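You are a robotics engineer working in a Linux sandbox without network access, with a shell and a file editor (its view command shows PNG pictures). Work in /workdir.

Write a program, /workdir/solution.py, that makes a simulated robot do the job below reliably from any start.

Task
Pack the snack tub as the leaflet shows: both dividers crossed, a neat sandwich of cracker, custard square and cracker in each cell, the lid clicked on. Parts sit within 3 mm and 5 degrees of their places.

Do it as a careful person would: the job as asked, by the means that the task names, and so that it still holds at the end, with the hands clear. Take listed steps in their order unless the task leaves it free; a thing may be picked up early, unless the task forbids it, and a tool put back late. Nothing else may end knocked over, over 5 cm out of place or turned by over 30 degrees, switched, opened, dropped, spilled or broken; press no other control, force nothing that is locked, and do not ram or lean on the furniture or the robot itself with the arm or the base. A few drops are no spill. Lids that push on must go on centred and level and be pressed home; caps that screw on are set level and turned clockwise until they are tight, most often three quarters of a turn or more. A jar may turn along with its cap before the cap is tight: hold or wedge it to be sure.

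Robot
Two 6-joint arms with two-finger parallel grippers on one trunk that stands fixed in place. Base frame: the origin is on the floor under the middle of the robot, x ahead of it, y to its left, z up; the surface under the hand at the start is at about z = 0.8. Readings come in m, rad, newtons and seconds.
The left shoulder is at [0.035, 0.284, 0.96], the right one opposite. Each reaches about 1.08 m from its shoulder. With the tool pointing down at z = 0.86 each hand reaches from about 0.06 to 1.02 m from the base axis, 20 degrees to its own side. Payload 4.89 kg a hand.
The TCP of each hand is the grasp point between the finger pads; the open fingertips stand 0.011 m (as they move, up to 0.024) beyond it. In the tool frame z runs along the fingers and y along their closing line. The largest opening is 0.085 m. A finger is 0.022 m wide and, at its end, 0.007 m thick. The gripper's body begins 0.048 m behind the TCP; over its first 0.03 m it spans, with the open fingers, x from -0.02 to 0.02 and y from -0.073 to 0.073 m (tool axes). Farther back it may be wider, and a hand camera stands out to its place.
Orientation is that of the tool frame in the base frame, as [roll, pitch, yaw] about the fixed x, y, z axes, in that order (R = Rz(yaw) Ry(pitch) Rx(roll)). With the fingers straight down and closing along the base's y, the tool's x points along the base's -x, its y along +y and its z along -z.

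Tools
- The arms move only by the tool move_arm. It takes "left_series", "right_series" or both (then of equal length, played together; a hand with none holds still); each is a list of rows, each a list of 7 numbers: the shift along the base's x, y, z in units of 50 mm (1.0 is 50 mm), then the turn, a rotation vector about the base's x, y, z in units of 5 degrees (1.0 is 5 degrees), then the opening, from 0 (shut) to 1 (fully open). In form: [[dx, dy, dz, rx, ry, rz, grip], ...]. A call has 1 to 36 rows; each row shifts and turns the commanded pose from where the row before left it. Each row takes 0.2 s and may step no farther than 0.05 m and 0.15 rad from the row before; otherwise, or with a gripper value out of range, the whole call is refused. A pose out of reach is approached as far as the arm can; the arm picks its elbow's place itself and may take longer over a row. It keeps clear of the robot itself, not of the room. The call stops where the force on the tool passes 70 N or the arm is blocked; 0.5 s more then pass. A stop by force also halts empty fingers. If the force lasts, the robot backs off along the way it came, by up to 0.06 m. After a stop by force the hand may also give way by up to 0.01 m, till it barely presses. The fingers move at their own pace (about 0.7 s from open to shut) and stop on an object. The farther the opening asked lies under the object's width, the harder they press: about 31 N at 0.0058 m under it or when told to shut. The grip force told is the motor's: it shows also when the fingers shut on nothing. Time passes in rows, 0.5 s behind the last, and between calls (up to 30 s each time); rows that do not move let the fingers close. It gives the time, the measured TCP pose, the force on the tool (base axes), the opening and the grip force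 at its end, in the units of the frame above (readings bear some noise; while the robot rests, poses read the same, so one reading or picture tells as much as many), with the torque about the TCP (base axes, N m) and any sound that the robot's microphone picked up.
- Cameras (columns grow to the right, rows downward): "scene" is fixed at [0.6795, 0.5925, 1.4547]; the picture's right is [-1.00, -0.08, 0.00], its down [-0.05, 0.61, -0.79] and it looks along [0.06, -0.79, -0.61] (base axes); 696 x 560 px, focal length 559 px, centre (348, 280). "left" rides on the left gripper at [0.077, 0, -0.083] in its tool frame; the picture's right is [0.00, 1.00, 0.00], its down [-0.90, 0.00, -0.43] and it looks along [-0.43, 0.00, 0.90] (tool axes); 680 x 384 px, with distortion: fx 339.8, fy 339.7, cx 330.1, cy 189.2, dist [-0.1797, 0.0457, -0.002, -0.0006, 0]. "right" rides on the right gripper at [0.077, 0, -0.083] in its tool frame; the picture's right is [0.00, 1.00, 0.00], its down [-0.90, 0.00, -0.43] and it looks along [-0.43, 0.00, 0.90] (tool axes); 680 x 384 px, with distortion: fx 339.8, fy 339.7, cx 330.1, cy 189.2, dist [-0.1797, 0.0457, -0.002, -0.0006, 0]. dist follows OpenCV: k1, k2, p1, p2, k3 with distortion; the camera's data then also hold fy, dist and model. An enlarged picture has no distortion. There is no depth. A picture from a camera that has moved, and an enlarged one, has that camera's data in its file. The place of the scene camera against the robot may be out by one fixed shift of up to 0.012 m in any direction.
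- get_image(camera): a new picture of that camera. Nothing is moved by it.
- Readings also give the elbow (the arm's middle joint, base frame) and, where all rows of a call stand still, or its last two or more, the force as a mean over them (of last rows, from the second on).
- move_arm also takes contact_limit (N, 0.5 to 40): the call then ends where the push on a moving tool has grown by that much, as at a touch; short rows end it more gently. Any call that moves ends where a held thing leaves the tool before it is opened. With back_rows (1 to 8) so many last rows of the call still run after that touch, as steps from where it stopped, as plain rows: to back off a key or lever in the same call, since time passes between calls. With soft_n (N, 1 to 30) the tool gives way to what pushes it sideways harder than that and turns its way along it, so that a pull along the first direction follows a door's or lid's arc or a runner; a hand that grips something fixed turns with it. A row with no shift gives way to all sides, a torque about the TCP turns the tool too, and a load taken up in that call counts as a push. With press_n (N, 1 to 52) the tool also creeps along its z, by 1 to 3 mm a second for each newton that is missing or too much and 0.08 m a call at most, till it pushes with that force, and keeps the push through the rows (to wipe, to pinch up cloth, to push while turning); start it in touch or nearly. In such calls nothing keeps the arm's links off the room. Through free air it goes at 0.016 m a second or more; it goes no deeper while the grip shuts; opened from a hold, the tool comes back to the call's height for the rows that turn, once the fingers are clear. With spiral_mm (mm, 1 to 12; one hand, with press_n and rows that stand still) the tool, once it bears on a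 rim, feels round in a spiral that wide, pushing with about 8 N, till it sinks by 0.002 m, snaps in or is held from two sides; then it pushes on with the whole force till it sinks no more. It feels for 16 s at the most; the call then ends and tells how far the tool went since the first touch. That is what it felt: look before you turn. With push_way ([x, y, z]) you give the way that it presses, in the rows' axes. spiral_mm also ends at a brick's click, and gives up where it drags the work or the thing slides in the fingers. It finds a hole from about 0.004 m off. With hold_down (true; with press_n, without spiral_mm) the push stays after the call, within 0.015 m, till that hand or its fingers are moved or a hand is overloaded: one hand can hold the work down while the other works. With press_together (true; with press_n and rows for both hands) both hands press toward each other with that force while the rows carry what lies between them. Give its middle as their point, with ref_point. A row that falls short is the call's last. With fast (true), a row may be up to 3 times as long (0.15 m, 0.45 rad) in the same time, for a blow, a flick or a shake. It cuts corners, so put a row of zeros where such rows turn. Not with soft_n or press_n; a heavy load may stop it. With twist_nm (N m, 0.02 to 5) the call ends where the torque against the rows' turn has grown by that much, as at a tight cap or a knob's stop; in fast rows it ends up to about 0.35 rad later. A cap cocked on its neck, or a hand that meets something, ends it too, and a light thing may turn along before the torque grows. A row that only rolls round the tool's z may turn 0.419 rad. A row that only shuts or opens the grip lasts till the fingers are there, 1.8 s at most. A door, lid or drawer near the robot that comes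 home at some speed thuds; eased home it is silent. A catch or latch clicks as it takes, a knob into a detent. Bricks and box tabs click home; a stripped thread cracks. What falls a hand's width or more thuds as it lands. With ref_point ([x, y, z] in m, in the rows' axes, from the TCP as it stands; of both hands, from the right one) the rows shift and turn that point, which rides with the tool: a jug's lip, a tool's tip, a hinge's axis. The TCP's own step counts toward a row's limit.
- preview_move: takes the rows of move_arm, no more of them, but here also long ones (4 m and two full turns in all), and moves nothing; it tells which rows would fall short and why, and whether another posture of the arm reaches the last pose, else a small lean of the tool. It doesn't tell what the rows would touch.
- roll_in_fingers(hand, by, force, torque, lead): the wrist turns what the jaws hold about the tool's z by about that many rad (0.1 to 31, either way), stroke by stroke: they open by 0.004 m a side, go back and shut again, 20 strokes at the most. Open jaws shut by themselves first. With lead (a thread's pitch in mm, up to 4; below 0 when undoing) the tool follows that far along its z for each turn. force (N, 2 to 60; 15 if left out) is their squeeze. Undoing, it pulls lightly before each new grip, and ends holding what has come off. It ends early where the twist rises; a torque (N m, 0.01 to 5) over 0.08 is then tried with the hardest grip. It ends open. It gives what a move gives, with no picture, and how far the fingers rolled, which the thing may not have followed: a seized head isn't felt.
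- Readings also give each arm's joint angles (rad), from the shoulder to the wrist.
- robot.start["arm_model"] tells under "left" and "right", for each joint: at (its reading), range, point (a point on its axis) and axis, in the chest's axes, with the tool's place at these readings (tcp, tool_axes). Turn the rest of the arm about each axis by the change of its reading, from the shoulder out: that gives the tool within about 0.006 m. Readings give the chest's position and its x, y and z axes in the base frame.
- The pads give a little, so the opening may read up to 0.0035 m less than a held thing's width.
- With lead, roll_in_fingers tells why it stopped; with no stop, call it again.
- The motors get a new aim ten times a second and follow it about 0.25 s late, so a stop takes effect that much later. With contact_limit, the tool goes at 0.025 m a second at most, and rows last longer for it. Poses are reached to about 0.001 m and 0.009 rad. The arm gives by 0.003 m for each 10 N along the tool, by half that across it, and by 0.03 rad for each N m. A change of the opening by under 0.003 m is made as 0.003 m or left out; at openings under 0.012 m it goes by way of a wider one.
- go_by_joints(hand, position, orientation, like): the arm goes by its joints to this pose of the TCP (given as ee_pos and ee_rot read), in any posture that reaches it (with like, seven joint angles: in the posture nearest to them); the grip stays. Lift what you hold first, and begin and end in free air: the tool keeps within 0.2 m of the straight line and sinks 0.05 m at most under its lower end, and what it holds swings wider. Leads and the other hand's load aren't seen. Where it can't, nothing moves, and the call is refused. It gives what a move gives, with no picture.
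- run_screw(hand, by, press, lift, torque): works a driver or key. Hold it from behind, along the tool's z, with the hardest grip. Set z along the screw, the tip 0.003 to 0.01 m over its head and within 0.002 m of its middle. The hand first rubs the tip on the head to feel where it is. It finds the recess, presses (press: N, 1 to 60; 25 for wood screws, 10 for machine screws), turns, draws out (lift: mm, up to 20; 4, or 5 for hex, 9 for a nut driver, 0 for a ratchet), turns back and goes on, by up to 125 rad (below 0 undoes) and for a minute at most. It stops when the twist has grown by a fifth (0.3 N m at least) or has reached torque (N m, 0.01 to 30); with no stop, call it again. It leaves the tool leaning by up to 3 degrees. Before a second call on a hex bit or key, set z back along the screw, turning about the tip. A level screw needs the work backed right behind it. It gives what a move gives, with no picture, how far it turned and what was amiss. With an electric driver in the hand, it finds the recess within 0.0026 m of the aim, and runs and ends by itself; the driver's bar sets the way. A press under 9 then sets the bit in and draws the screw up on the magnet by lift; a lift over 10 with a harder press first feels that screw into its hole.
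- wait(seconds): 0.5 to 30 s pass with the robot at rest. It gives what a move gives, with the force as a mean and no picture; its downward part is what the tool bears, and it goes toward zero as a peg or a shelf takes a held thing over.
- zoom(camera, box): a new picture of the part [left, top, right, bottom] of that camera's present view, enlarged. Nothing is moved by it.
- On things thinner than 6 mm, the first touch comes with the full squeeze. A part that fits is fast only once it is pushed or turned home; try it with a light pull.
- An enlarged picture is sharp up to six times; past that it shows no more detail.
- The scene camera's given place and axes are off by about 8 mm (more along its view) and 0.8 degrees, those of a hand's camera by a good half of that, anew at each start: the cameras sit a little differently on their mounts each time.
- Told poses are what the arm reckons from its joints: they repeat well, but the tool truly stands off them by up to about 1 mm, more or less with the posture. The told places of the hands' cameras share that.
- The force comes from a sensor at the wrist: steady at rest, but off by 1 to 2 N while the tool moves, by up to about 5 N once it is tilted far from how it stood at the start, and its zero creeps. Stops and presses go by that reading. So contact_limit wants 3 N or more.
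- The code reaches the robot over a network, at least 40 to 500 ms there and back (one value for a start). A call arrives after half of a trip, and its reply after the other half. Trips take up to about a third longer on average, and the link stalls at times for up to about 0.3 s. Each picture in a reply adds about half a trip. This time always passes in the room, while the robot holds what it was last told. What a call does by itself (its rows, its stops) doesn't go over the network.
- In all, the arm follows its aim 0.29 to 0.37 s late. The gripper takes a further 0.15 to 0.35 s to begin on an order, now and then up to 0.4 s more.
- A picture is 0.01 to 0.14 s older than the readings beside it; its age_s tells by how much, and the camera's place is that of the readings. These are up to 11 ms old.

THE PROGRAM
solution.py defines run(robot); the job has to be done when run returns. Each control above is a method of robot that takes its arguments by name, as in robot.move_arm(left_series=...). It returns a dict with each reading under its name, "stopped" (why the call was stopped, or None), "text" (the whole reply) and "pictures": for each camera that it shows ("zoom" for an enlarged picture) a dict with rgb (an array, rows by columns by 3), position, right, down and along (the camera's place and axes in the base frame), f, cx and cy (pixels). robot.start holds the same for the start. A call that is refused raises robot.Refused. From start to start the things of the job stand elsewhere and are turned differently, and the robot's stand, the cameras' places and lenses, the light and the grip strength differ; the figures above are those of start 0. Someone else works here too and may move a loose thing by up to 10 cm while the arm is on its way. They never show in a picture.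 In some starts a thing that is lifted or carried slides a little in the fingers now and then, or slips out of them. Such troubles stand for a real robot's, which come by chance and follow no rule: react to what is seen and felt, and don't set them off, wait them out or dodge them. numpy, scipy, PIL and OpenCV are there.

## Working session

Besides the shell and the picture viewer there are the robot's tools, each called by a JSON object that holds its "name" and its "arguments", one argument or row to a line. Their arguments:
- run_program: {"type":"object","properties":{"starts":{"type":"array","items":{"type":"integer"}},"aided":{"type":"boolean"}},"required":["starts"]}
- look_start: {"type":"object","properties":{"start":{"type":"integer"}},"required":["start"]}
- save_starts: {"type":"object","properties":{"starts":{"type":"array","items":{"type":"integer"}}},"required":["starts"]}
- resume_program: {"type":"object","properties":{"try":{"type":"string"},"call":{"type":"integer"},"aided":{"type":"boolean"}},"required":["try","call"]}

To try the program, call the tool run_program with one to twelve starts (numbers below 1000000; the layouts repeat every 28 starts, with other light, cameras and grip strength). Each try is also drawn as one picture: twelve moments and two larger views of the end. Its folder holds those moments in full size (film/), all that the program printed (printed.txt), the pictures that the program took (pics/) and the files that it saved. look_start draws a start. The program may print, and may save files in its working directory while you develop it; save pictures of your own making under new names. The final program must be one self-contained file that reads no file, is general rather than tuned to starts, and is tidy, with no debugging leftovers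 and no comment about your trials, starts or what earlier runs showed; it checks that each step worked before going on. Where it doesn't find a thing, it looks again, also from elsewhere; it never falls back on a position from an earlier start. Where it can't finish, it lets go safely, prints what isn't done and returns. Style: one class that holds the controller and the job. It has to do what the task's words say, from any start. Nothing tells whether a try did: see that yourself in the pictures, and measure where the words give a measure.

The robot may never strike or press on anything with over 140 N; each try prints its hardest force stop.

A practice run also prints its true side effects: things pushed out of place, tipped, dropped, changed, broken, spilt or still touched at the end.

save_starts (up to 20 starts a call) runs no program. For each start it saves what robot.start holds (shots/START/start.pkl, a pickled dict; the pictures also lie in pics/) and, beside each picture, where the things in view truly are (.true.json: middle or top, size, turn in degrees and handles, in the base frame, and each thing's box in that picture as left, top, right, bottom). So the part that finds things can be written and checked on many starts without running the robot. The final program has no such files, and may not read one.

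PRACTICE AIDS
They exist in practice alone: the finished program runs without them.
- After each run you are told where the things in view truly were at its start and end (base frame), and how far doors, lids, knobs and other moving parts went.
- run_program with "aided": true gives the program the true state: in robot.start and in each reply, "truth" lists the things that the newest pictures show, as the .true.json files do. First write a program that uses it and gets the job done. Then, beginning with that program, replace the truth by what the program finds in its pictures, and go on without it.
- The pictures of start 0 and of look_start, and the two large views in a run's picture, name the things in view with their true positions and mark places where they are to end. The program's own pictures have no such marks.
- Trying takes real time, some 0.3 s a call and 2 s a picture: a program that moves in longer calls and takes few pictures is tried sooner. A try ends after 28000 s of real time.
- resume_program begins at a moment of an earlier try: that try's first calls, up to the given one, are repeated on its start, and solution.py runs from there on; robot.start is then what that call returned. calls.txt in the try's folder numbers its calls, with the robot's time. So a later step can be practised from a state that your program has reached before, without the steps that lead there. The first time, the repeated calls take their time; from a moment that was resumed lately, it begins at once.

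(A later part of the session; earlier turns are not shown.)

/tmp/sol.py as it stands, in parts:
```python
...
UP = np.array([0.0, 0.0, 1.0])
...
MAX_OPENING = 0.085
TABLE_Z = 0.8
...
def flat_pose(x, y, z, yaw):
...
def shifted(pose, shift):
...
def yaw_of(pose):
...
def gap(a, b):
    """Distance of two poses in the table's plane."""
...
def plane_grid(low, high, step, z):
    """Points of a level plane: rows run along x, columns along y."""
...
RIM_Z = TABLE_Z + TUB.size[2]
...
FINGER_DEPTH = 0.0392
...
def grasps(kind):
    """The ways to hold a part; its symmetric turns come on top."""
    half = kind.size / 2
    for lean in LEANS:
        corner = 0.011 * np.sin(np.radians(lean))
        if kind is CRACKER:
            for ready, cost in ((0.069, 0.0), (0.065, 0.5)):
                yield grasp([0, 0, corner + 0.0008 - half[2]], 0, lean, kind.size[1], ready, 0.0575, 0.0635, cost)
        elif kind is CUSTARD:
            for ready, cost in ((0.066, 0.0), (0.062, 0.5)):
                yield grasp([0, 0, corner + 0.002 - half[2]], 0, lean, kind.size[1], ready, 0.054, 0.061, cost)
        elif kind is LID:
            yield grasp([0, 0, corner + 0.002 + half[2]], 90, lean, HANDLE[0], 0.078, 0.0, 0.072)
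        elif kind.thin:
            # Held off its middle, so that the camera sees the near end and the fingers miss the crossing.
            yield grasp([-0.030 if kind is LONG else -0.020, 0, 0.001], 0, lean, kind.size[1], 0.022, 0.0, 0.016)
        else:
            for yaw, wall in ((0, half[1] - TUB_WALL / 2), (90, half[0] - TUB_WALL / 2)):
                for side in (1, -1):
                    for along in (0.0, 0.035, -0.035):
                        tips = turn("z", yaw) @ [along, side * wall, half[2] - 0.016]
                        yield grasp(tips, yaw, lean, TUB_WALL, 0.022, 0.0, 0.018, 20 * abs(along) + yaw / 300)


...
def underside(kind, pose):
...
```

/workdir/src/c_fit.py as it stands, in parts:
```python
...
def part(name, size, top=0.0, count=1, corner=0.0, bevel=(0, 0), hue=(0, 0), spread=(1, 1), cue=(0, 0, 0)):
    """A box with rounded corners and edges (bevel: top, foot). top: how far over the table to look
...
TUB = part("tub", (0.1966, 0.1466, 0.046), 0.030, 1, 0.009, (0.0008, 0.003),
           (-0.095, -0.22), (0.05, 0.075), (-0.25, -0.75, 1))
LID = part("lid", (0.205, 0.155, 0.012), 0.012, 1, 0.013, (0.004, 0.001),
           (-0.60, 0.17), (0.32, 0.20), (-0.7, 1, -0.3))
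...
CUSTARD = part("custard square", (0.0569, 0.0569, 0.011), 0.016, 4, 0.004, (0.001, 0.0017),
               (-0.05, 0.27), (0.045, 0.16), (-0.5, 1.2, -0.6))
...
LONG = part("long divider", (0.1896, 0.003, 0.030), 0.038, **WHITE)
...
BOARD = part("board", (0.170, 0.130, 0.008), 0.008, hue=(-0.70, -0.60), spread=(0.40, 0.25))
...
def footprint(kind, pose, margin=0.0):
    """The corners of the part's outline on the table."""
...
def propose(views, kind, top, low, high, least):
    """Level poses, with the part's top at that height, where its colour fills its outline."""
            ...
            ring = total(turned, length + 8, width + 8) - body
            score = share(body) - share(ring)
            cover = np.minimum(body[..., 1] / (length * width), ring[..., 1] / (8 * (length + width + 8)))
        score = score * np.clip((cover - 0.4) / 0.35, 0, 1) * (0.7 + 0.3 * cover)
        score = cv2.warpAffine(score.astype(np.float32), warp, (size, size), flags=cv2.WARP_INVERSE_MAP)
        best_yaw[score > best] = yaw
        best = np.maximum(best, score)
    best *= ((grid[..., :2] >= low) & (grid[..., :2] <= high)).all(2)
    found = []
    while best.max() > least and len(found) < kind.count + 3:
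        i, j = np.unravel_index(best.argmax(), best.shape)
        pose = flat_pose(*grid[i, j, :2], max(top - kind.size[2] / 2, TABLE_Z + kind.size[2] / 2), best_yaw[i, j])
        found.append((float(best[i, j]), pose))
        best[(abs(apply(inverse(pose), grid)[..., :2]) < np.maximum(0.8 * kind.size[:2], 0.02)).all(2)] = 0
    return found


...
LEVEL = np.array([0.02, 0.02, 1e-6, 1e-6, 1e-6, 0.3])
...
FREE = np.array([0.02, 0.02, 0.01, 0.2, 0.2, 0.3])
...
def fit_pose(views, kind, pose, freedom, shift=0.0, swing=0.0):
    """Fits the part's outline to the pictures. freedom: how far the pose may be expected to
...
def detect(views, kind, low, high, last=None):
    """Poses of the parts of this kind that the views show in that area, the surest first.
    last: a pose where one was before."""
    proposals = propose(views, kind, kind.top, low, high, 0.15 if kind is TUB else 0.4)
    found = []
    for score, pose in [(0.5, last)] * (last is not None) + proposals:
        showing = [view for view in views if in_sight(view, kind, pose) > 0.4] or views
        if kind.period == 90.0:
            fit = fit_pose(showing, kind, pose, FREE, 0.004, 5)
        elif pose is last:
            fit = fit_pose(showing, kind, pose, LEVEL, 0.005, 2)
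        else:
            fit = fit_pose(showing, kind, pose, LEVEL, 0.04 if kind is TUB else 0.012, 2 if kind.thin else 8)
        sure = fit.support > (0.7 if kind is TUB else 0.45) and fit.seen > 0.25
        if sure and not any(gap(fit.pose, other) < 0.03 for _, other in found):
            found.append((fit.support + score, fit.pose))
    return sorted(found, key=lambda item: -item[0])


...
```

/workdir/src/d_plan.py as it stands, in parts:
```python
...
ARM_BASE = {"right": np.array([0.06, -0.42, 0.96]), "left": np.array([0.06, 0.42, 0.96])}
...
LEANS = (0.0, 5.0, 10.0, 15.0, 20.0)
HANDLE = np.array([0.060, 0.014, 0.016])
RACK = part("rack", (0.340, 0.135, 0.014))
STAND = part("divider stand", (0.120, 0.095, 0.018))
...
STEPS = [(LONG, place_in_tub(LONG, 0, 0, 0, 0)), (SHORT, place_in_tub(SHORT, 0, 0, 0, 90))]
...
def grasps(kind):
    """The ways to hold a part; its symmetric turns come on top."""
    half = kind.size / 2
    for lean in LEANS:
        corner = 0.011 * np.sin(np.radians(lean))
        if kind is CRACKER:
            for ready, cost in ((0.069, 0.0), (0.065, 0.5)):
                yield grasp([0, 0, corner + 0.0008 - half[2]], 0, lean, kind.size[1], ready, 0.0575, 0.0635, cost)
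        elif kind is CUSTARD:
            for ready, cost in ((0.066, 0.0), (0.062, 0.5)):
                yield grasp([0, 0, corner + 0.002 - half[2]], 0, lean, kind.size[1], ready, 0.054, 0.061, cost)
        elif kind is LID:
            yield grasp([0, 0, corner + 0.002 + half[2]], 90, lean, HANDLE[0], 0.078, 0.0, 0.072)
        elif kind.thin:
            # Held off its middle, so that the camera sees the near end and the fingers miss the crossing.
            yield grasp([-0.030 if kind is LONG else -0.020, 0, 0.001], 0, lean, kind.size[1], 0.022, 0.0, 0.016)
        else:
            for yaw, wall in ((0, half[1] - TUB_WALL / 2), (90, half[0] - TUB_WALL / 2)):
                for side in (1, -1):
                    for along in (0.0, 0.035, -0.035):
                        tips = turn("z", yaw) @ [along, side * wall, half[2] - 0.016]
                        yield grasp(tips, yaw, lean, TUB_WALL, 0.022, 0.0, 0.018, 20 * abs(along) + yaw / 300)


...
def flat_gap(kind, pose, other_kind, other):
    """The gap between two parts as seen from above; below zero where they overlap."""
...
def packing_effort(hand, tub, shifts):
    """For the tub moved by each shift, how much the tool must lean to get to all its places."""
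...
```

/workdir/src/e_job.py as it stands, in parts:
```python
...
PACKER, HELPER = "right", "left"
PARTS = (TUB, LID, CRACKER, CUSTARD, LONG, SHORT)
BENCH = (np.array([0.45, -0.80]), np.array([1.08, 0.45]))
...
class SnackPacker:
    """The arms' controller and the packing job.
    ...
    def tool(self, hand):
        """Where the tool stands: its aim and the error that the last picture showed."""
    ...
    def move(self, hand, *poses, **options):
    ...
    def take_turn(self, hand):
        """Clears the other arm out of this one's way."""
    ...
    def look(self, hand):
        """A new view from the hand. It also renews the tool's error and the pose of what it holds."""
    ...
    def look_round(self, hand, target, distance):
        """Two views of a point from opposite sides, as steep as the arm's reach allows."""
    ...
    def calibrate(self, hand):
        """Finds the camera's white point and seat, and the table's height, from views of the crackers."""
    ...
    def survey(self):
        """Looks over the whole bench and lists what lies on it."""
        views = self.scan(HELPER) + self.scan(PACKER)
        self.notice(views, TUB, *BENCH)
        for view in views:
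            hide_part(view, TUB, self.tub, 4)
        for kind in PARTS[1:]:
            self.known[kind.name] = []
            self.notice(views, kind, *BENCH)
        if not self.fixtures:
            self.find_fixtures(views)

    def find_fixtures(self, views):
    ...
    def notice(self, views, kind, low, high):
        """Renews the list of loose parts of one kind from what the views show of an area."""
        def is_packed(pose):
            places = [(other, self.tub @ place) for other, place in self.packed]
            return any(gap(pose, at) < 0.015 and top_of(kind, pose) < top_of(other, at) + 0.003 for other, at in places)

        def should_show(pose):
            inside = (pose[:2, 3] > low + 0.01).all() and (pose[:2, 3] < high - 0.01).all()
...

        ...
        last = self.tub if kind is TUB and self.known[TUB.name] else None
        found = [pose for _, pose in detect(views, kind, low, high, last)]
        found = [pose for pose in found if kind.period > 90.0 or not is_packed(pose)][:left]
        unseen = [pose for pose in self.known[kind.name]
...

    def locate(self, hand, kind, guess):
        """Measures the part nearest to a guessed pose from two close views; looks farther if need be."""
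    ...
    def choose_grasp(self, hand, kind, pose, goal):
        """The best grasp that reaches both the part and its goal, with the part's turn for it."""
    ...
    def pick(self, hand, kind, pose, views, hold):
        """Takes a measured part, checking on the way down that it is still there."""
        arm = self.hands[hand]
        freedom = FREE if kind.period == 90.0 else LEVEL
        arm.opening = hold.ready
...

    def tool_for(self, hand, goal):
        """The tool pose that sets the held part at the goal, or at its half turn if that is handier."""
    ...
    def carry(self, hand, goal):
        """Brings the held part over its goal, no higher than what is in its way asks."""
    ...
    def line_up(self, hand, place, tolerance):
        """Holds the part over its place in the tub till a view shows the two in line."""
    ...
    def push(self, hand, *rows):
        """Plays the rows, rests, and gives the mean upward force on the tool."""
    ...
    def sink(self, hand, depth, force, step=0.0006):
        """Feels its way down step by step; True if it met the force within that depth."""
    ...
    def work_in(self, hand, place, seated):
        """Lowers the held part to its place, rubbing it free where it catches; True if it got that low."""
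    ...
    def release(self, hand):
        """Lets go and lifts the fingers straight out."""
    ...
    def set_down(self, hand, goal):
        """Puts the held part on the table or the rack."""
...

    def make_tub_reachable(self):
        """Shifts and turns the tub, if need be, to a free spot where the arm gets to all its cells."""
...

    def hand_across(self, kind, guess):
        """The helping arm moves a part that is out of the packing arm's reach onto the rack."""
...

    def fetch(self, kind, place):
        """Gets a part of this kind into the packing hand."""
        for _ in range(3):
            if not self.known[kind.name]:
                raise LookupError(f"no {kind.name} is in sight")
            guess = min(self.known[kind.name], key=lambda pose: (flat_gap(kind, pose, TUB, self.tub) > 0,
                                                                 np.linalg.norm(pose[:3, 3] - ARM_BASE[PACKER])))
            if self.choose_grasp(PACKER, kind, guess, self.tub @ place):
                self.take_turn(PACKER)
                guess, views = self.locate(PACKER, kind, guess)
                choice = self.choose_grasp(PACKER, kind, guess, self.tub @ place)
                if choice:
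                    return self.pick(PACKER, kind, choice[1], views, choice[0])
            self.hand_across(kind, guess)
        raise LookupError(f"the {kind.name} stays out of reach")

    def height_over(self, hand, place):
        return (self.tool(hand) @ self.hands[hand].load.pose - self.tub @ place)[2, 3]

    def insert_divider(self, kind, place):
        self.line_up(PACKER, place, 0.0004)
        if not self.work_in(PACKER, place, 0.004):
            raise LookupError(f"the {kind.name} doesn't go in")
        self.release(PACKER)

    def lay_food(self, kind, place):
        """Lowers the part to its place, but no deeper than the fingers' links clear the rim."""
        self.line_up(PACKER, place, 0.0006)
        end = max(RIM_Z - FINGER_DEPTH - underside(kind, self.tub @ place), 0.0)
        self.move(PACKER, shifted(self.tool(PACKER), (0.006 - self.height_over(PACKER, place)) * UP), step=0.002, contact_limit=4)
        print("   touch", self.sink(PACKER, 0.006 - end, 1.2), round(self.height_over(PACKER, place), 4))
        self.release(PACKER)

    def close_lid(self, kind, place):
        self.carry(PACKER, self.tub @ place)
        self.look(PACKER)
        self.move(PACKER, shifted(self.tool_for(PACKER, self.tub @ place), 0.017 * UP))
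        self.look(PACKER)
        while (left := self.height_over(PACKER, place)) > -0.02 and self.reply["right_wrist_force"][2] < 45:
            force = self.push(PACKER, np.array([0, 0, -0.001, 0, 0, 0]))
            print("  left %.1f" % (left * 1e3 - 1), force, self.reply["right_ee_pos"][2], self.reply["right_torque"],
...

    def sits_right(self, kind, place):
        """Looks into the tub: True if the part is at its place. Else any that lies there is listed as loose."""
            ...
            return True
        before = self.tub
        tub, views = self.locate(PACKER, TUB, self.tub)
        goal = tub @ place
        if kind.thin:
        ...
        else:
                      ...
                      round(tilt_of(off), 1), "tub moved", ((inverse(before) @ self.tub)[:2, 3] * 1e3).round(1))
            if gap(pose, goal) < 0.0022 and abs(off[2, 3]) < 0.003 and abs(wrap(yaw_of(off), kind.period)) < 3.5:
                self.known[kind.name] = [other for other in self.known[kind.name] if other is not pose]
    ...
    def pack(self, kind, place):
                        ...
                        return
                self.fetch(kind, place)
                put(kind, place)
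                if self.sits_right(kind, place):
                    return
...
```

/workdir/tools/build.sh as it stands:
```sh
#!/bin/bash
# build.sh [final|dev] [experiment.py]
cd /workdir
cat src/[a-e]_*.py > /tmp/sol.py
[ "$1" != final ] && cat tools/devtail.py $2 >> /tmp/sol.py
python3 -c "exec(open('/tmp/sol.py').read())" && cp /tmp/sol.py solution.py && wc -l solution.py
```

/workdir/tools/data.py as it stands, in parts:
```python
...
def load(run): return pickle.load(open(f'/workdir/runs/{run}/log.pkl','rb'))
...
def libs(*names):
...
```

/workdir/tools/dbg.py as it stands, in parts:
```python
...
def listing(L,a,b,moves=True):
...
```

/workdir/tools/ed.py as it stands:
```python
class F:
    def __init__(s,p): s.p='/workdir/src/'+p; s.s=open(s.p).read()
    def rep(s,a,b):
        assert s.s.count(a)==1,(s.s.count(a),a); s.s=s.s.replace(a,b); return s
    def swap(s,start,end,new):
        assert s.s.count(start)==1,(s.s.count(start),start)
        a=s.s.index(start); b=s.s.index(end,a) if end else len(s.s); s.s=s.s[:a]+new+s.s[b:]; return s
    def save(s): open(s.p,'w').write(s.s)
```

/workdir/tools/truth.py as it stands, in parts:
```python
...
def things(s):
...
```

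View /workdir/view/a.png

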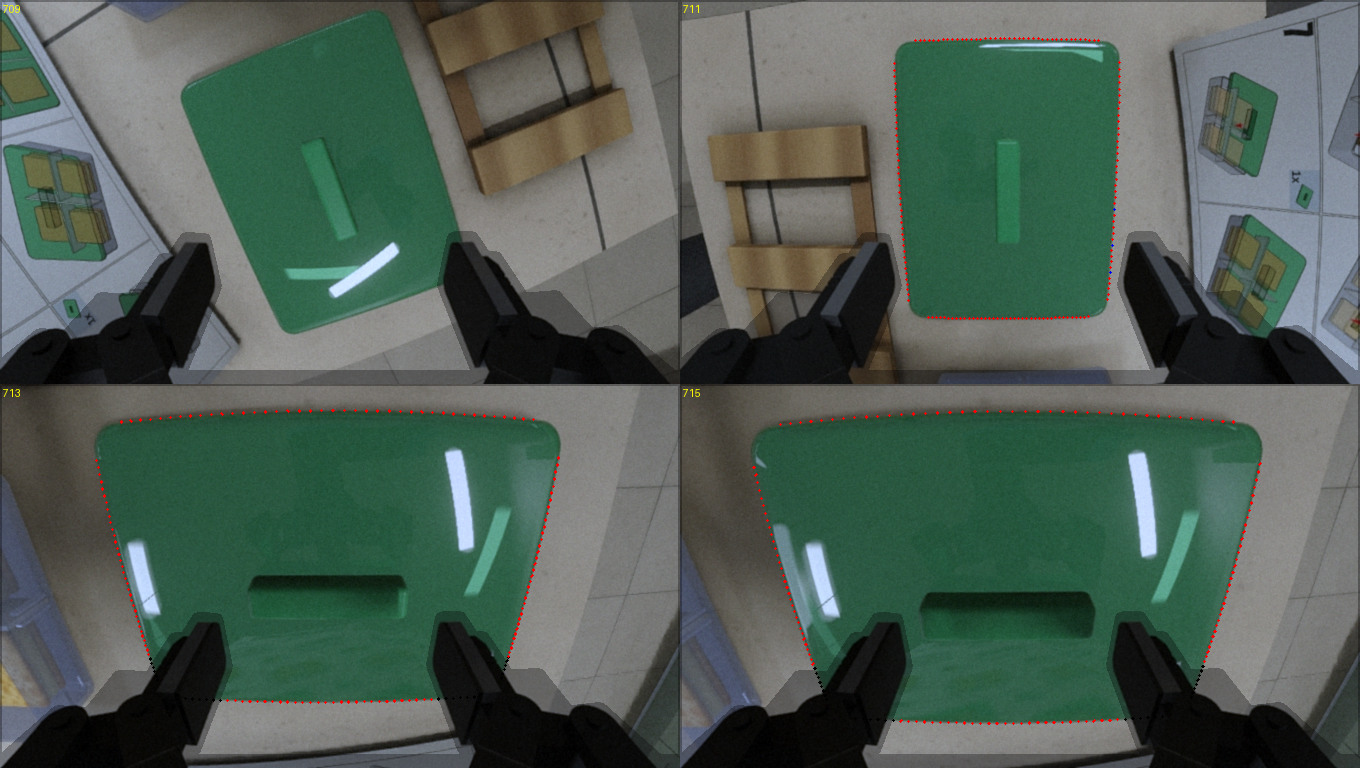

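```bash
cd /workdir; python3 - <<'E'
import sys; sys.path.insert(0,'tools')
from ed import F
F('d_plan.py').rep("HANDLE = np.array([0.060, 0.014, 0.016])","HANDLE = np.array([0.071, 0.014, 0.016])").rep("HANDLE[0], 0.078, 0.0, 0.072)","HANDLE[0], MAX_OPENING, 0.0, 0.080)").save()
f=F('e_job.py')
f.swap("    def make_tub_reachable(self):","    def hand_across(self",'''    def better_spot(self, tub):
        """A free spot, and a grasp to get the tub there, where the arm reaches its cells with less effort."""
        obstacles = self.obstacles(tub)
        ground = cv2.convexHull(np.float32(np.concatenate([footprint(kind, pose) for kind, pose in obstacles + [(TUB, tub)]])))
        shifts = plane_grid((-0.2, -0.2), (0.2, 0.2), 0.005, 0.0).reshape(-1, 3)
        spots = []
        for angle in range(-90, 90, 5):
            turned = tub @ flat_pose(0, 0, 0, angle)
            costs = packing_effort(PACKER, turned, shifts) + 0.7 + 8 * np.linalg.norm(shifts, axis=1) + abs(angle) / 150
            spots += [(cost, turned, shift) for cost, shift in zip(costs, shifts) if np.isfinite(cost)]
        staying = packing_effort(PACKER, tub, np.zeros((1, 3)))[0]
        for cost, turned, shift in sorted(spots, key=lambda spot: spot[0]):
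            if cost > staying:
                return None
            goal = shifted(turned, shift)
            if all(cv2.pointPolygonTest(ground, tuple(corner), True) > -0.01 for corner in footprint(TUB, goal)) \\
                    and all(flat_gap(TUB, goal, kind, pose) > (0.016 if kind is CUSTARD else 0.008)
                            for kind, pose in obstacles if gap(goal, pose) < 0.13 + kind.size[0]):
                choice = self.choose_grasp(PACKER, TUB, tub, goal)
                if choice:
                    return goal, choice
        if not np.isfinite(staying):
            raise RuntimeError("the tub can't be brought within reach")
        return None

    def make_tub_reachable(self):
        """Shifts and turns the tub, if need be, so that the arm gets to all its cells."""
        tub, views = self.locate(PACKER, TUB, self.tub)
        spot = self.better_spot(tub)
        if spot:
            goal, (hold, start) = spot
            self.pick(PACKER, TUB, start, views, hold)
            self.set_down(PACKER, goal)
            self.locate(PACKER, TUB, goal)

''')
f.save()
E
cat tools/truth.py
cat > tools/t_plan.py <<'E'
import sys; sys.path.insert(0,'/workdir/tools')
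from truth import things
from data import *
exec(libs('a','b','c','d','e'))
TN={'tub':'snack tub','lid':'snack tub lid','cracker':'plain cracker'}
def build(s):
    T=things(s); P=SnackPacker.__new__(SnackPacker); P.packed=[]; P.fixtures=[]
    P.known={}
    for k in PARTS:
        P.known[k.name]=[flat_pose(*t['centre'][:2],0.806 if k is LID else t['centre'][2],t['yaw']) for t in T if t['name']==TN.get(k.name,k.name)]
    names=set(t['name'] for t in T)
    for t in T:
        for nm,k in (('board',BOARD),('rack',RACK),('stand',STAND)):
            if nm in t['name']: P.fixtures.append((k,flat_pose(*t['centre'][:2],TABLE_Z+k.size[2]/2,t['yaw'])))
    return P,names
if __name__=='__main__':
  for s in range(28):
    P,names=build(s)
    if s==0: print(names,len(P.fixtures))
    tub=P.tub; spot=P.better_spot(tub)
    if spot: P.known['tub']=[spot[0]]
    out='%d tub (%.2f %.2f %d)->(%.2f %.2f %d) eff %.1f '%(s,*tub[:2,3],yaw_of(tub),*P.tub[:2,3],yaw_of(P.tub),packing_effort('right',P.tub,np.zeros((1,3)))[0])
    for kind,place in STEPS:
        if not P.known[kind.name]: out+=' ?'; continue
        g=min(P.known[kind.name],key=lambda p:np.linalg.norm(p[:3,3]-ARM_BASE['right']))
        c=P.choose_grasp('right',kind,g,P.tub@place); tag='R'
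        if not c: c=P.choose_grasp('left',kind,g,P.tub@place); tag='L'
        lean=lambda c:round(np.degrees(np.arccos(-c[0].tool[2,2]))/5)
        out+=' '+(tag+str(lean(c)) if c else '--')
        if kind is LID:
            c=P.choose_grasp('left',kind,g,P.tub@place); out+=' (L%s)'%(lean(c) if c else '-')
        P.known[kind.name]=[p for p in P.known[kind.name] if p is not g]; P.packed.append((kind,place))
    print(out)
E
time python3 tools/t_plan.py
```

```text
import json,pickle,numpy as np
def things(s):
    out={}
    for c in ['scene','left','right']:
        try: t=json.load(open(f'/workdir/shots/{s}/pics/000_{c}.true.json'))['things']
        except Exception as e: continue
        for x in t: out[(x['name'],tuple(x['centre']))]=x
    return sorted(out.values(),key=lambda x:(x['name'],x['centre'][1]))
if __name__=='__main__':
  for s in range(28):
    st=pickle.load(open(f'/workdir/shots/{s}/start.pkl','rb'))
    T=things(s)
    print('==',s,'L',st['left_ee_pos'],'R',st['right_ee_pos'],'cam',st['pictures']['scene']['position'],st['pictures']['scene']['rgb'].shape,st['pictures']['left']['rgb'].shape, st['pictures']['left']['f'])
    cr=[x for x in T if 'cracker' in x['name']]
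    print('   crackers',len(cr),cr[0]['size'],cr[0]['foot_top_z'],'x',min(x['centre'][0] for x in cr),max(x['centre'][0] for x in cr),'y',min(x['centre'][1] for x in cr),max(x['centre'][1] for x in cr), set(x['name'] for x in cr), max(x['tilt'] for x in cr))
    print('   custard',[(x['centre'],x['yaw'],x['tilt']) for x in T if 'custard' in x['name']],[x['size'] for x in T if 'custard' in x['name']][0])
    print('   ',[(x['name'][-9:],x['centre'],x['size'],x['yaw']) for x in T if 'custard' not in x['name'] and 'cracker' not in x['name']])
{'plain cracker', 'short divider', 'snack tub lid', 'long divider', 'snack tub', 'custard square'} 8
0 tub (0.89 -0.20 91)->(0.89 -0.20 91) eff 0.6  R0 R0 R0 R0 R1 R0 R0 R0 R4 R0 R0 R0 R1 R0 R4 (L-)
1 tub (0.83 -0.01 -91)->(0.81 -0.04 -91) eff 0.0  R0 R0 R0 R0 R0 R0 R0 R0 R0 R0 R0 R0 R0 R1 L0 (L0)
2 tub (0.94 -0.07 -92)->(0.91 -0.09 -92) eff 2.0  R0 R0 R0 R3 R0 R1 R0 R3 R0 R1 R0 R3 R1 R4 -- (L-)
3 tub (0.94 -0.12 -87)->(0.94 -0.14 -87) eff 2.9  R3 R0 R0 R3 R0 R2 R0 R3 R0 R2 R0 R3 R0 R2 -- (L-)
4 tub (0.90 -0.11 -89)->(0.86 -0.14 -89) eff 0.0  R0 R0 R0 R0 R0 R0 R0 R0 R0 R0 R0 R0 R0 R0 L4 (L4)
5 tub (0.94 -0.22 -101)->(0.91 -0.23 -91) eff 0.6  R0 R0 R0 R1 R0 R0 R0 R1 R0 R0 R0 R1 R0 R0 -- (L-)
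6 tub (0.86 -0.09 -89)->(0.86 -0.09 -89) eff 1.1  R0 R0 R0 R1 R0 R0 R0 R1 R0 R0 R0 R1 R1 R3 L3 (L3)
7 tub (0.93 -0.17 -88)->(0.93 -0.17 -88) eff 2.1  R0 R0 R0 R3 R0 R2 R0 R3 R0 R2 R0 R3 R0 R2 -- (L-)
8 tub (0.88 -0.06 -81)->(0.88 -0.06 -81) eff 1.2  R0 R0 R0 R2 R0 R1 R3 R2 R0 R4 R0 R2 R0 R3 L3 (L3)
9 tub (0.83 -0.23 -87)->(0.83 -0.23 -87) eff 0.0  R0 R0 R0 R0 R0 R0 R0 R0 R0 R0 R0 R0 R0 R0 R1 (L-)
10 tub (0.89 -0.16 -99)->(0.88 -0.19 -89) eff 0.0  R0 R0 R0 R0 R0 R0 R0 R0 R3 R0 R0 R0 R0 R0 -- (L-)
11 tub (0.85 -0.25 -82)->(0.85 -0.25 -82) eff 0.0  R0 R0 R0 R0 R0 R0 R0 R0 R0 R0 R0 R0 R0 R0 R0 (L-)
12 tub (0.92 -0.18 97)->(0.92 -0.18 97) eff 1.4  R0 R0 R1 R0 R2 R0 R1 R0 R2 R0 R1 R0 R2 R0 -- (L-)
13 tub (0.94 -0.23 -109)->(0.94 -0.23 -109) eff 1.9  R0 R0 R0 R3 R0 R1 R0 R3 R0 R1 R0 R3 R0 R1 -- (L-)
14 tub (0.86 -0.23 166)->(0.86 -0.23 166) eff 0.0  R0 R0 R0 R0 R0 R0 R0 R0 R0 R0 R0 R0 R0 R0 R1 (L-)
15 tub (0.91 -0.13 -91)->(0.91 -0.13 -91) eff 1.9  R0 R0 R0 R2 R0 R1 R0 R2 R0 R1 R0 R2 R0 R1 -- (L-)
16 tub (0.86 -0.20 -91)->(0.86 -0.20 -91) eff 0.0  R0 R0 R0 R0 R0 R0 R0 R0 R0 R0 R0 R0 R0 R0 R2 (L-)
17 tub (0.92 -0.16 -97)->(0.92 -0.16 -97) eff 1.9  R0 R0 R0 R3 R0 R1 R0 R3 R0 R1 R0 R3 R1 R4 -- (L-)
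18 tub (0.88 -0.23 -87)->(0.88 -0.23 -87) eff 0.0  R0 R0 R0 R0 R0 R0 R2 R0 R0 R0 R0 R0 R0 R0 R2 (L-)
19 tub (0.91 -0.15 -180)->(0.90 -0.24 95) eff 0.0  R0 R0 R0 R0 R0 R0 R0 R0 R0 R0 R0 R0 R0 R0 -- (L-)
20 tub (0.92 -0.12 84)->(0.92 -0.12 84) eff 2.6  R0 R0 R1 R0 R3 R0 R1 R4 R3 R4 R1 R0 R3 R4 -- (L-)
21 tub (0.85 -0.16 -92)->(0.85 -0.16 -92) eff 0.0  R0 R0 R0 R0 R0 R0 R0 R0 R0 R0 R0 R0 R0 R0 R3 (L-)
22 tub (0.95 -0.18 -124)->(0.91 -0.22 -93) eff 0.6  R0 R0 R0 R1 R0 R0 R0 R1 R0 R0 R0 R1 R0 R0 -- (L-)
23 tub (0.81 -0.23 -89)->(0.81 -0.23 -89) eff 0.0  R0 R0 R0 R0 R0 R0 R0 R4 R0 R0 R0 R0 R0 R0 R0 (L-)
24 tub (0.84 -0.07 7)->(0.84 -0.07 7) eff 1.1  R0 R0 R0 R0 R0 R2 R0 R0 R0 R2 R0 R0 R0 R2 L2 (L2)
25 tub (0.97 -0.09 25)->(0.90 -0.14 84) eff 1.2  R1 R0 R0 R0 R2 R0 R0 R0 R2 R0 R0 R0 R2 R3 -- (L-)
26 tub (0.85 -0.09 -86)->(0.85 -0.09 -86) eff 0.6  R0 R0 R0 R1 R0 R0 R0 R1 R0 R0 R0 R1 R0 R0 L3 (L3)
27 tub (0.85 -0.18 -88)->(0.85 -0.18 -88) eff 0.0  R0 R0 R0 R0 R0 R0 R0 R4 R0 R4 R0 R0 R0 R0 R2 (L-)
real	3m24.588s
user	3m21.969s
sys	0m0.392s
```

```bash
cd /workdir; python3 - <<'E'
import sys; sys.path.insert(0,'tools')
from ed import F
f=F('e_job.py')
f.swap("    def fetch(self, kind, place):","    def sits_right(self",'''    def fetch(self, kind, place):
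        """Takes a part of this kind with a hand that can bring it to its place, and names that hand."""
        for _ in range(4):
            if not self.known[kind.name]:
                raise LookupError(f"no {kind.name} is in sight")
            guess = min(self.known[kind.name], key=lambda pose: (flat_gap(kind, pose, TUB, self.tub) > 0,
                                                                 np.linalg.norm(pose[:3, 3] - ARM_BASE[PACKER])))
            hand = next((hand for hand in ARM_BASE if self.choose_grasp(hand, kind, guess, self.tub @ place)), None)
            if hand is None:
                self.hand_across(kind, guess)
                continue
            self.take_turn(hand)
            if hand == HELPER:
                self.locate(hand, TUB, self.tub)
            pose, views = self.locate(hand, kind, guess)
            choice = self.choose_grasp(hand, kind, pose, self.tub @ place)
            if choice:
                self.pick(hand, kind, choice[1], views, choice[0])
                return hand
        raise LookupError(f"the {kind.name} stays out of reach")

    def height_over(self, hand, place):
        return (self.tool(hand) @ self.hands[hand].load.pose - self.tub @ place)[2, 3]

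    def insert_divider(self, hand, kind, place):
        self.line_up(hand, place, 0.0004)
        if not self.work_in(hand, place, 0.004):
            raise LookupError(f"the {kind.name} doesn't go in")
        self.release(hand)

    def lay_food(self, hand, kind, place):
        """Lowers the part to its place, but no deeper than the fingers' links clear the rim."""
        self.line_up(hand, place, 0.0006)
        end = max(RIM_Z - FINGER_DEPTH - underside(kind, self.tub @ place), 0.0)
        self.move(hand, shifted(self.tool(hand), (0.006 - self.height_over(hand, place)) * UP), step=0.002, contact_limit=4)
        print("   touch", self.sink(hand, 0.006 - end, 1.2), round(self.height_over(hand, place), 4))
        self.release(hand)

    def close_lid(self, hand, kind, place):
        self.carry(hand, self.tub @ place)
        self.look(hand)
        self.move(hand, shifted(self.tool_for(hand, self.tub @ place), 0.016 * UP))
        self.look(hand)
        while (left := self.height_over(hand, place)) > -0.02 and self.reply[hand + "_wrist_force"][2] < 45:
            force = self.push(hand, np.array([0, 0, -0.001, 0, 0, 0]))
            print("  left %.1f" % (left * 1e3 - 1), force, self.reply[hand + "_ee_pos"][2], self.reply[hand + "_torque"],
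                  [line for line in self.reply["text"].splitlines() if "sound" in line or "click" in line])
        self.look(hand)
        self.release(hand)
        self.look(hand)

''')
f.rep("""                self.fetch(kind, place)
                put(kind, place)
""","""                put(self.fetch(kind, place), kind, place)
""")
f.rep("""        before = self.tub
        tub, views""","""        before = self.tub
        self.take_turn(PACKER)
        tub, views""")
f.save()
E
cat > tools/x_lid.py <<'E'
def experiment(robot):
    P=SnackPacker(robot)
    for hand in (PACKER, HELPER): P.calibrate(hand)
    P.survey(); P.make_tub_reachable()
    kind,place=STEPS[-1]
    hand=P.fetch(kind,place)
    P.close_lid(hand,kind,place)
    P.look_round(hand,P.tub[:3,3],0.24)
E
tools/build.sh dev tools/x_lid.py
```

```text
1333 solution.py
```

{"name": "run_program", "arguments": {
  "starts": [1],
  "aided": true
}}

```text
start 1: the program ran to its end; ended at 275 s after 141 calls; force stops 0; side effects: none; picture: runs/017_start1/film.png
truly, at the start (base frame, m): snack tub middle [0.826, -0.005, 0.823], turned -91.0 degrees; long divider middle [0.862, -0.26, 0.823], turned -76.0 degrees; short divider middle [0.808, -0.273, 0.823], turned -76.0 degrees; plain cracker middle [0.601, 0.276, 0.817], turned -91.0 degrees; plain cracker middle [0.671, 0.273, 0.817], turned -91.0 degrees; custard square middle [0.665, -0.358, 0.805], turned -91.0 degrees; plain cracker middle [0.597, 0.186, 0.817], turned -93.0 degrees; plain cracker middle [0.667, 0.183, 0.817], turned -95.0 degrees; custard square middle [0.704, -0.236, 0.813], turned -90.0 degrees; plain cracker middle [0.594, 0.096, 0.817], turned -93.0 degrees; plain cracker middle [0.664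, 0.093, 0.817], turned -95.0 degrees; custard square middle [0.573, -0.104, 0.813], turned -38.0 degrees; plain cracker middle [0.59, 0.006, 0.817], turned -90.0 degrees; plain cracker middle [0.66, 0.003, 0.817], turned -92.0 degrees; custard square middle [0.625, -0.218, 0.813], turned -79.0 degrees; snack tub lid middle [0.801, 0.238, 0.814], turned -94.0 degrees
truly, at the end (base frame, m): snack tub middle [0.801, -0.021, 0.823], turned -91.0 degrees; long divider middle [0.862, -0.26, 0.823], turned -76.0 degrees; short divider middle [0.808, -0.273, 0.823], turned -76.0 degrees; plain cracker middle [0.601, 0.276, 0.817], turned -91.0 degrees; plain cracker middle [0.671, 0.273, 0.817], turned -91.0 degrees; custard square middle [0.665, -0.358, 0.805], turned -91.0 degrees; plain cracker middle [0.597, 0.186, 0.817], turned -93.0 degrees; plain cracker middle [0.667, 0.183, 0.817], turned -95.0 degrees; custard square middle [0.704, -0.236, 0.813], turned -90.0 degrees; plain cracker middle [0.594, 0.096, 0.817], turned -93.0 degrees; plain cracker middle [0.664, 0.093, 0.817], turned -95.0 degrees; custard square middle [0.573, -0.104, 0.813], turned -38.0 degrees; plain cracker middle [0.59, 0.006, 0.817], turned -90.0 degrees; plain cracker middle [0.66, 0.003, 0.817], turned -92.0 degrees; custard square middle [0.625, -0.218, 0.813], turned -79.0 degrees; snack tub lid middle [0.801, -0.021, 0.852], turned -91.0 degrees
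  left 15.0 -0.26 0.8818 [-0.05, 0.05, 0.0] []
  left 14.0 -0.39 0.8806 [-0.08, -0.08, 0.0] []
  left 13.0 -0.37 0.8793 [-0.05, -0.08, -0.01] []
  left 12.0 -0.29 0.8793 [-0.04, -0.04, 0.0] []
  left 11.0 -0.63 0.878 [0.04, -0.08, 0.0] []
  left 10.0 0.07 0.8765 [0.08, -0.07, 0.0] []
  left 9.0 0.41 0.8755 [-0.01, -0.14, 0.0] []
  left 8.0 0.6 0.8742 [0.05, -0.04, 0.0] []
  left 7.0 0.64 0.8743 [0.01, -0.05, -0.01] []
  left 6.0 0.22 0.8731 [-0.05, -0.01, 0.0] []
  left 5.0 -0.12 0.8719 [-0.04, -0.14, 0.01] []
  left 4.0 -0.06 0.8707 [-0.02, -0.08, -0.01] []
  left 3.0 0.06 0.8695 [-0.03, 0.0, 0.0] []
  left 2.0 1.85 0.869 [-0.18, -0.07, 0.01] []
  left 1.0 3.13 0.869 [-0.22, -0.11, 0.01] []
  left -0.0 5.0 0.8688 [-0.25, -0.08, 0.0] []
  left -1.0 6.83 0.8688 [-0.25, -0.11, 0.0] []
  left -2.0 8.48 0.8688 [-0.23, -0.04, 0.01] []
  left -3.0 10.27 0.8687 [-0.23, -0.02, 0.0] []
  left -4.0 11.81 0.8687 [-0.23, -0.01, 0.0] []
  left -5.0 13.65 0.8686 [-0.15, -0.02, 0.01] []
  left -6.0 15.28 0.8686 [-0.12, 0.03, 0.01] []
  left -7.0 16.79 0.8683 [-0.09, 0.02, 0.01] []
  left -8.0 16.89 0.8683 [-0.07, -0.01, -0.01] []
  left -9.0 18.02 0.8675 [-0.05, -0.02, 0.0] []
  left -10.0 20.3 0.8674 [-0.01, 0.02, 0.01] []
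  left -11.0 21.13 0.8664 [0.02, 0.03, 0.01] []
  left -12.0 20.77 0.8664 [0.03, 0.04, 0.01] []
  left -13.0 23.84 0.8664 [0.03, 0.07, 0.01] []
  left -14.0 25.66 0.8664 [0.05, 0.1, 0.02] []
  left -15.0 27.25 0.8664 [0.07, 0.11, 0.01] []
  left -16.0 29.02 0.8664 [0.06, 0.15, 0.01] []
  left -17.0 30.54 0.8664 [0.07, 0.13, 0.0] []
  left -18.0 30.88 0.8664 [0.1, 0.14, 0.01] []
  left -19.0 32.62 0.8663 [0.1, 0.14, 0.0] []
  left -20.0 34.28 0.8663 [0.08, 0.19, 0.01] []
```

```bash
cd /workdir; python3 - <<'E'
import sys; sys.path.insert(0,'tools')
from dbg import *
L=load('017_start1')
for i,e in enumerate(L):
    if 'close_lid' in e.get('stack',[]) and e['call']=='move_arm' and i>len(L)-30:
        r=e['reply']
        print(i,r['left_ee_pos'],r['left_mean force'] if 'left_mean force' in r else '',{k:v for k,v in r.items() if not k.startswith(('left','right','chest','text','truth','pictures','time'))})
print(L[-22]['reply']['text'])
listing(L,len(L)-48,len(L),False)
E
```

```text
113 [0.801, -0.0209, 0.8688] [-1.36, 1.29, 6.83] {'stopped': None}
114 [0.8008, -0.0208, 0.8688] [0.74, -0.05, 8.48] {'stopped': None}
115 [0.801, -0.021, 0.8687] [-1.53, 1.23, 10.27] {'stopped': None}
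116 [0.8009, -0.0209, 0.8687] [0.37, 0.17, 11.81] {'stopped': None}
117 [0.8012, -0.021, 0.8686] [-2.08, 1.59, 13.65] {'stopped': None}
118 [0.8011, -0.021, 0.8686] [-0.21, 0.4, 15.28] {'stopped': None}
119 [0.8009, -0.0209, 0.8683] [-0.29, 0.34, 16.79] {'stopped': None}
120 [0.8009, -0.0209, 0.8683] [-0.29, 0.42, 16.89] {'stopped': None}
121 [0.8011, -0.021, 0.8675] [-0.47, 0.45, 18.02] {'stopped': None}
122 [0.8012, -0.021, 0.8674] [-0.83, 0.55, 20.3] {'stopped': None}
123 [0.8009, -0.0209, 0.8664] [-1.71, 0.97, 21.13] {'stopped': None, 'heard': 'snap'}
124 [0.801, -0.0209, 0.8664] [-1.7, 0.93, 20.77] {'stopped': None}
125 [0.8011, -0.021, 0.8664] [-1.89, 0.91, 23.84] {'stopped': None}
126 [0.8011, -0.021, 0.8664] [-1.58, 0.69, 25.66] {'stopped': None}
127 [0.8012, -0.021, 0.8664] [-1.89, 0.85, 27.25] {'stopped': None}
128 [0.8013, -0.0211, 0.8664] [-2.23, 1.08, 29.02] {'stopped': None}
129 [0.8014, -0.0211, 0.8664] [-2.5, 1.2, 30.54] {'stopped': None}
130 [0.8017, -0.021, 0.8664] [-2.19, 1.08, 30.88] {'stopped': None}
131 [0.8019, -0.021, 0.8663] [-2.85, 1.44, 32.62] {'stopped': None}
132 [0.802, -0.0211, 0.8663] [-3.17, 1.61, 34.28] {'stopped': None}
134 [0.8022, -0.0214, 0.8664] [-0.01, -0.15, 0.76] {'stopped': None}
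135 [0.8009, -0.0198, 0.8639]  {'stopped': None}
136 [0.8008, -0.0207, 0.8764]  {'stopped': None}
time_s: 235.5
left_ee_pos: [0.8009, -0.0209, 0.8683]
left_ee_rot: [-3.14, 0.002, 3.124]
left_wrist_force: [-0.3, 0.3, 17.0]
left_mean force: [-0.29, 0.42, 16.89]
left_torque: [-0.07, -0.01, -0.01]
left_gripper_width: 0.0701
left_gripper_force: 20.5
left_joint angles: [0.38, 1.035, 0.0, 0.709, 1.745, 1.571, 0.363]
left_elbow: [0.397, 0.278, 1.1769]
right_ee_pos: [0.4592, -0.499, 1.0797]
right_ee_rot: [3.14, -0.003, 3.142]
right_wrist_force: [-0.1, 0.1, -0.1]
right_mean force: [0.2, 0.27, -0.25]
right_torque: [-0.02, -0.02, 0.01]
right_gripper_width: 0.0853
right_gripper_force: 0.1
right_joint angles: [-0.531, -0.244, 0.0, 1.946, 1.696, 1.571, -0.532]
right_elbow: [-0.025, -0.3621, 1.3719]
left joints allow a turn about the tool's z of: [3.316, -2.618]
chest position: [-0.0005, 0.0, 0.9599]
chest axes: [[1.0, 0.0, 0.0004], [0.0, 1.0, 0.0], [-0.0004, 0.0, 1.0]]
94 IMG close_lid/_look
      measure_load lid sup 1.00 str 0.95 seen 0.64 g0.3 [ 0.8011 -0.0179  0.8568] -91.66 err [ 1.1  1.1 -0.2] y0 t0/0
      measure_load lid sup 1.00 str 0.95 seen 0.64 g0.0 [ 0.8008 -0.0179  0.8572] -91.66 err [0.8 1.1 0.2] y0 t0/0
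96 IMG close_lid/_look
      measure_load lid sup 1.00 str 0.95 seen 0.64 g0.3 [ 0.8007 -0.0189  0.8596] -91.14 err [0.7 1.1 0.6] y-0 t0/0
      measure_load lid sup 1.00 str 0.95 seen 0.64 g0.0 [ 0.8005 -0.0189  0.86  ] -91.15 err [0.5 1.1 1. ] y-0 t0/0
133 IMG close_lid/_look
      measure_load lid sup 0.99 str 0.94 seen 0.64 g1.1 [ 0.8029 -0.0203  0.843 ] -91.14 err [ 1.9  0.7 -1. ] y-0 t0/0
      measure_load lid sup 0.99 str 0.94 seen 0.64 g0.0 [ 0.8018 -0.0202  0.8445] -91.14 err [0.8 0.8 0.5] y-0 t0/0
137 IMG close_lid/_look
139 IMG look_round/_look
141 IMG look_round/_look
```

```bash
cd /workdir; python3 - <<'E'
import sys; sys.path.insert(0,'tools')
from ed import F
f=F('c_fit.py')
f.rep('''LID = part("lid", (0.205, 0.155, 0.012), 0.012,''','''LID = part("lid", (0.205, 0.155, 0.012), 0.016,''')
f.rep('''    found = []
    for score, pose in [(0.5, last)]''','''    if kind is LID:
        proposals += propose(views, kind, TABLE_Z + 0.052, low, high, 0.4)
    found = []
    for score, pose in [(0.5, last)]''')
f.rep('''        elif pose is last:
''','''        elif kind is LID:
            fit = fit_pose(showing, kind, fit_pose(showing, kind, pose, FREE, 0.008, 6).pose, FREE)
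        elif pose is last:
''')
f.rep('''        if sure and not any(gap(fit.pose, other) < 0.03 for _, other in found):
            found.append((fit.support + score, fit.pose))
    return sorted(found, key=lambda item: -item[0])
''','''        if sure:
            found.append((fit.support + score, fit.pose))
    poses = []
    for _, pose in sorted(found, key=lambda item: -item[0]):
        if all(gap(pose, other) > 0.03 for other in poses):
            poses.append(pose)
    return poses
''')
f.save()
f=F('e_job.py')
f.rep("found = [pose for _, pose in detect(views, kind, low, high, last)]\n        found = [pose for pose in found if kind.period","found = [pose for pose in detect(views, kind, low, high, last) if kind.period")
f.rep("""            self.known[kind.name] = []
            self.notice(views, kind, *BENCH)
""","""            self.known[kind.name] = []
            stands = [at[:2, 3] for at in [at for other, at in self.fixtures if other is STAND] + self.known[LONG.name]]
            if not (kind.thin and stands and self.notice(views, kind, stands[0] - 0.1, stands[0] + 0.1)):
                self.notice(views, kind, *BENCH)
""")
f.rep("freedom = FREE if kind.period == 90.0 else LEVEL","freedom = LEVEL if kind.thin or kind is TUB else FREE")
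f.swap("    def close_lid(self, hand, kind, place):","    def sits_right(self",'''    def close_lid(self, hand, kind, place):
        """Nests the lid on the rim, presses it home and tries it with a light pull."""
        goal = self.tub @ place
        self.carry(hand, goal)
        for _ in range(2):
            self.look(hand)
            self.move(hand, shifted(self.tool_for(hand, goal), 0.015 * UP), step=0.005)
        bare = self.push(hand)
        if not self.work_in(hand, place, 0.005) or self.height_over(hand, place) < -0.002:
            raise LookupError("the lid doesn't nest on the tub")
        nested = self.tool(hand)
        for _ in range(20):
            force = self.push(hand, np.array([0, 0, -0.002, 0, 0, 0])) - bare
            if "snap" in str(self.reply.get("heard")) or force > 45:
                break
        print("   pressed", force, self.reply.get("heard"))
        self.move(hand, shifted(nested, 0.002 * UP), step=0.003)
        weight = bare - self.push(hand)
        print("   weight", weight)
        self.move(hand, shifted(nested, -0.002 * UP), step=0.001)
        if weight < 1.0:
            raise LookupError("the lid hasn't clicked on")
        self.release(hand)

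''')
f.rep("abs(off[2, 3]) < 0.003 and","abs(off[2, 3]) < 0.0045 and")
f.save()
E
tools/build.sh dev
```

```text
1345 solution.py
```

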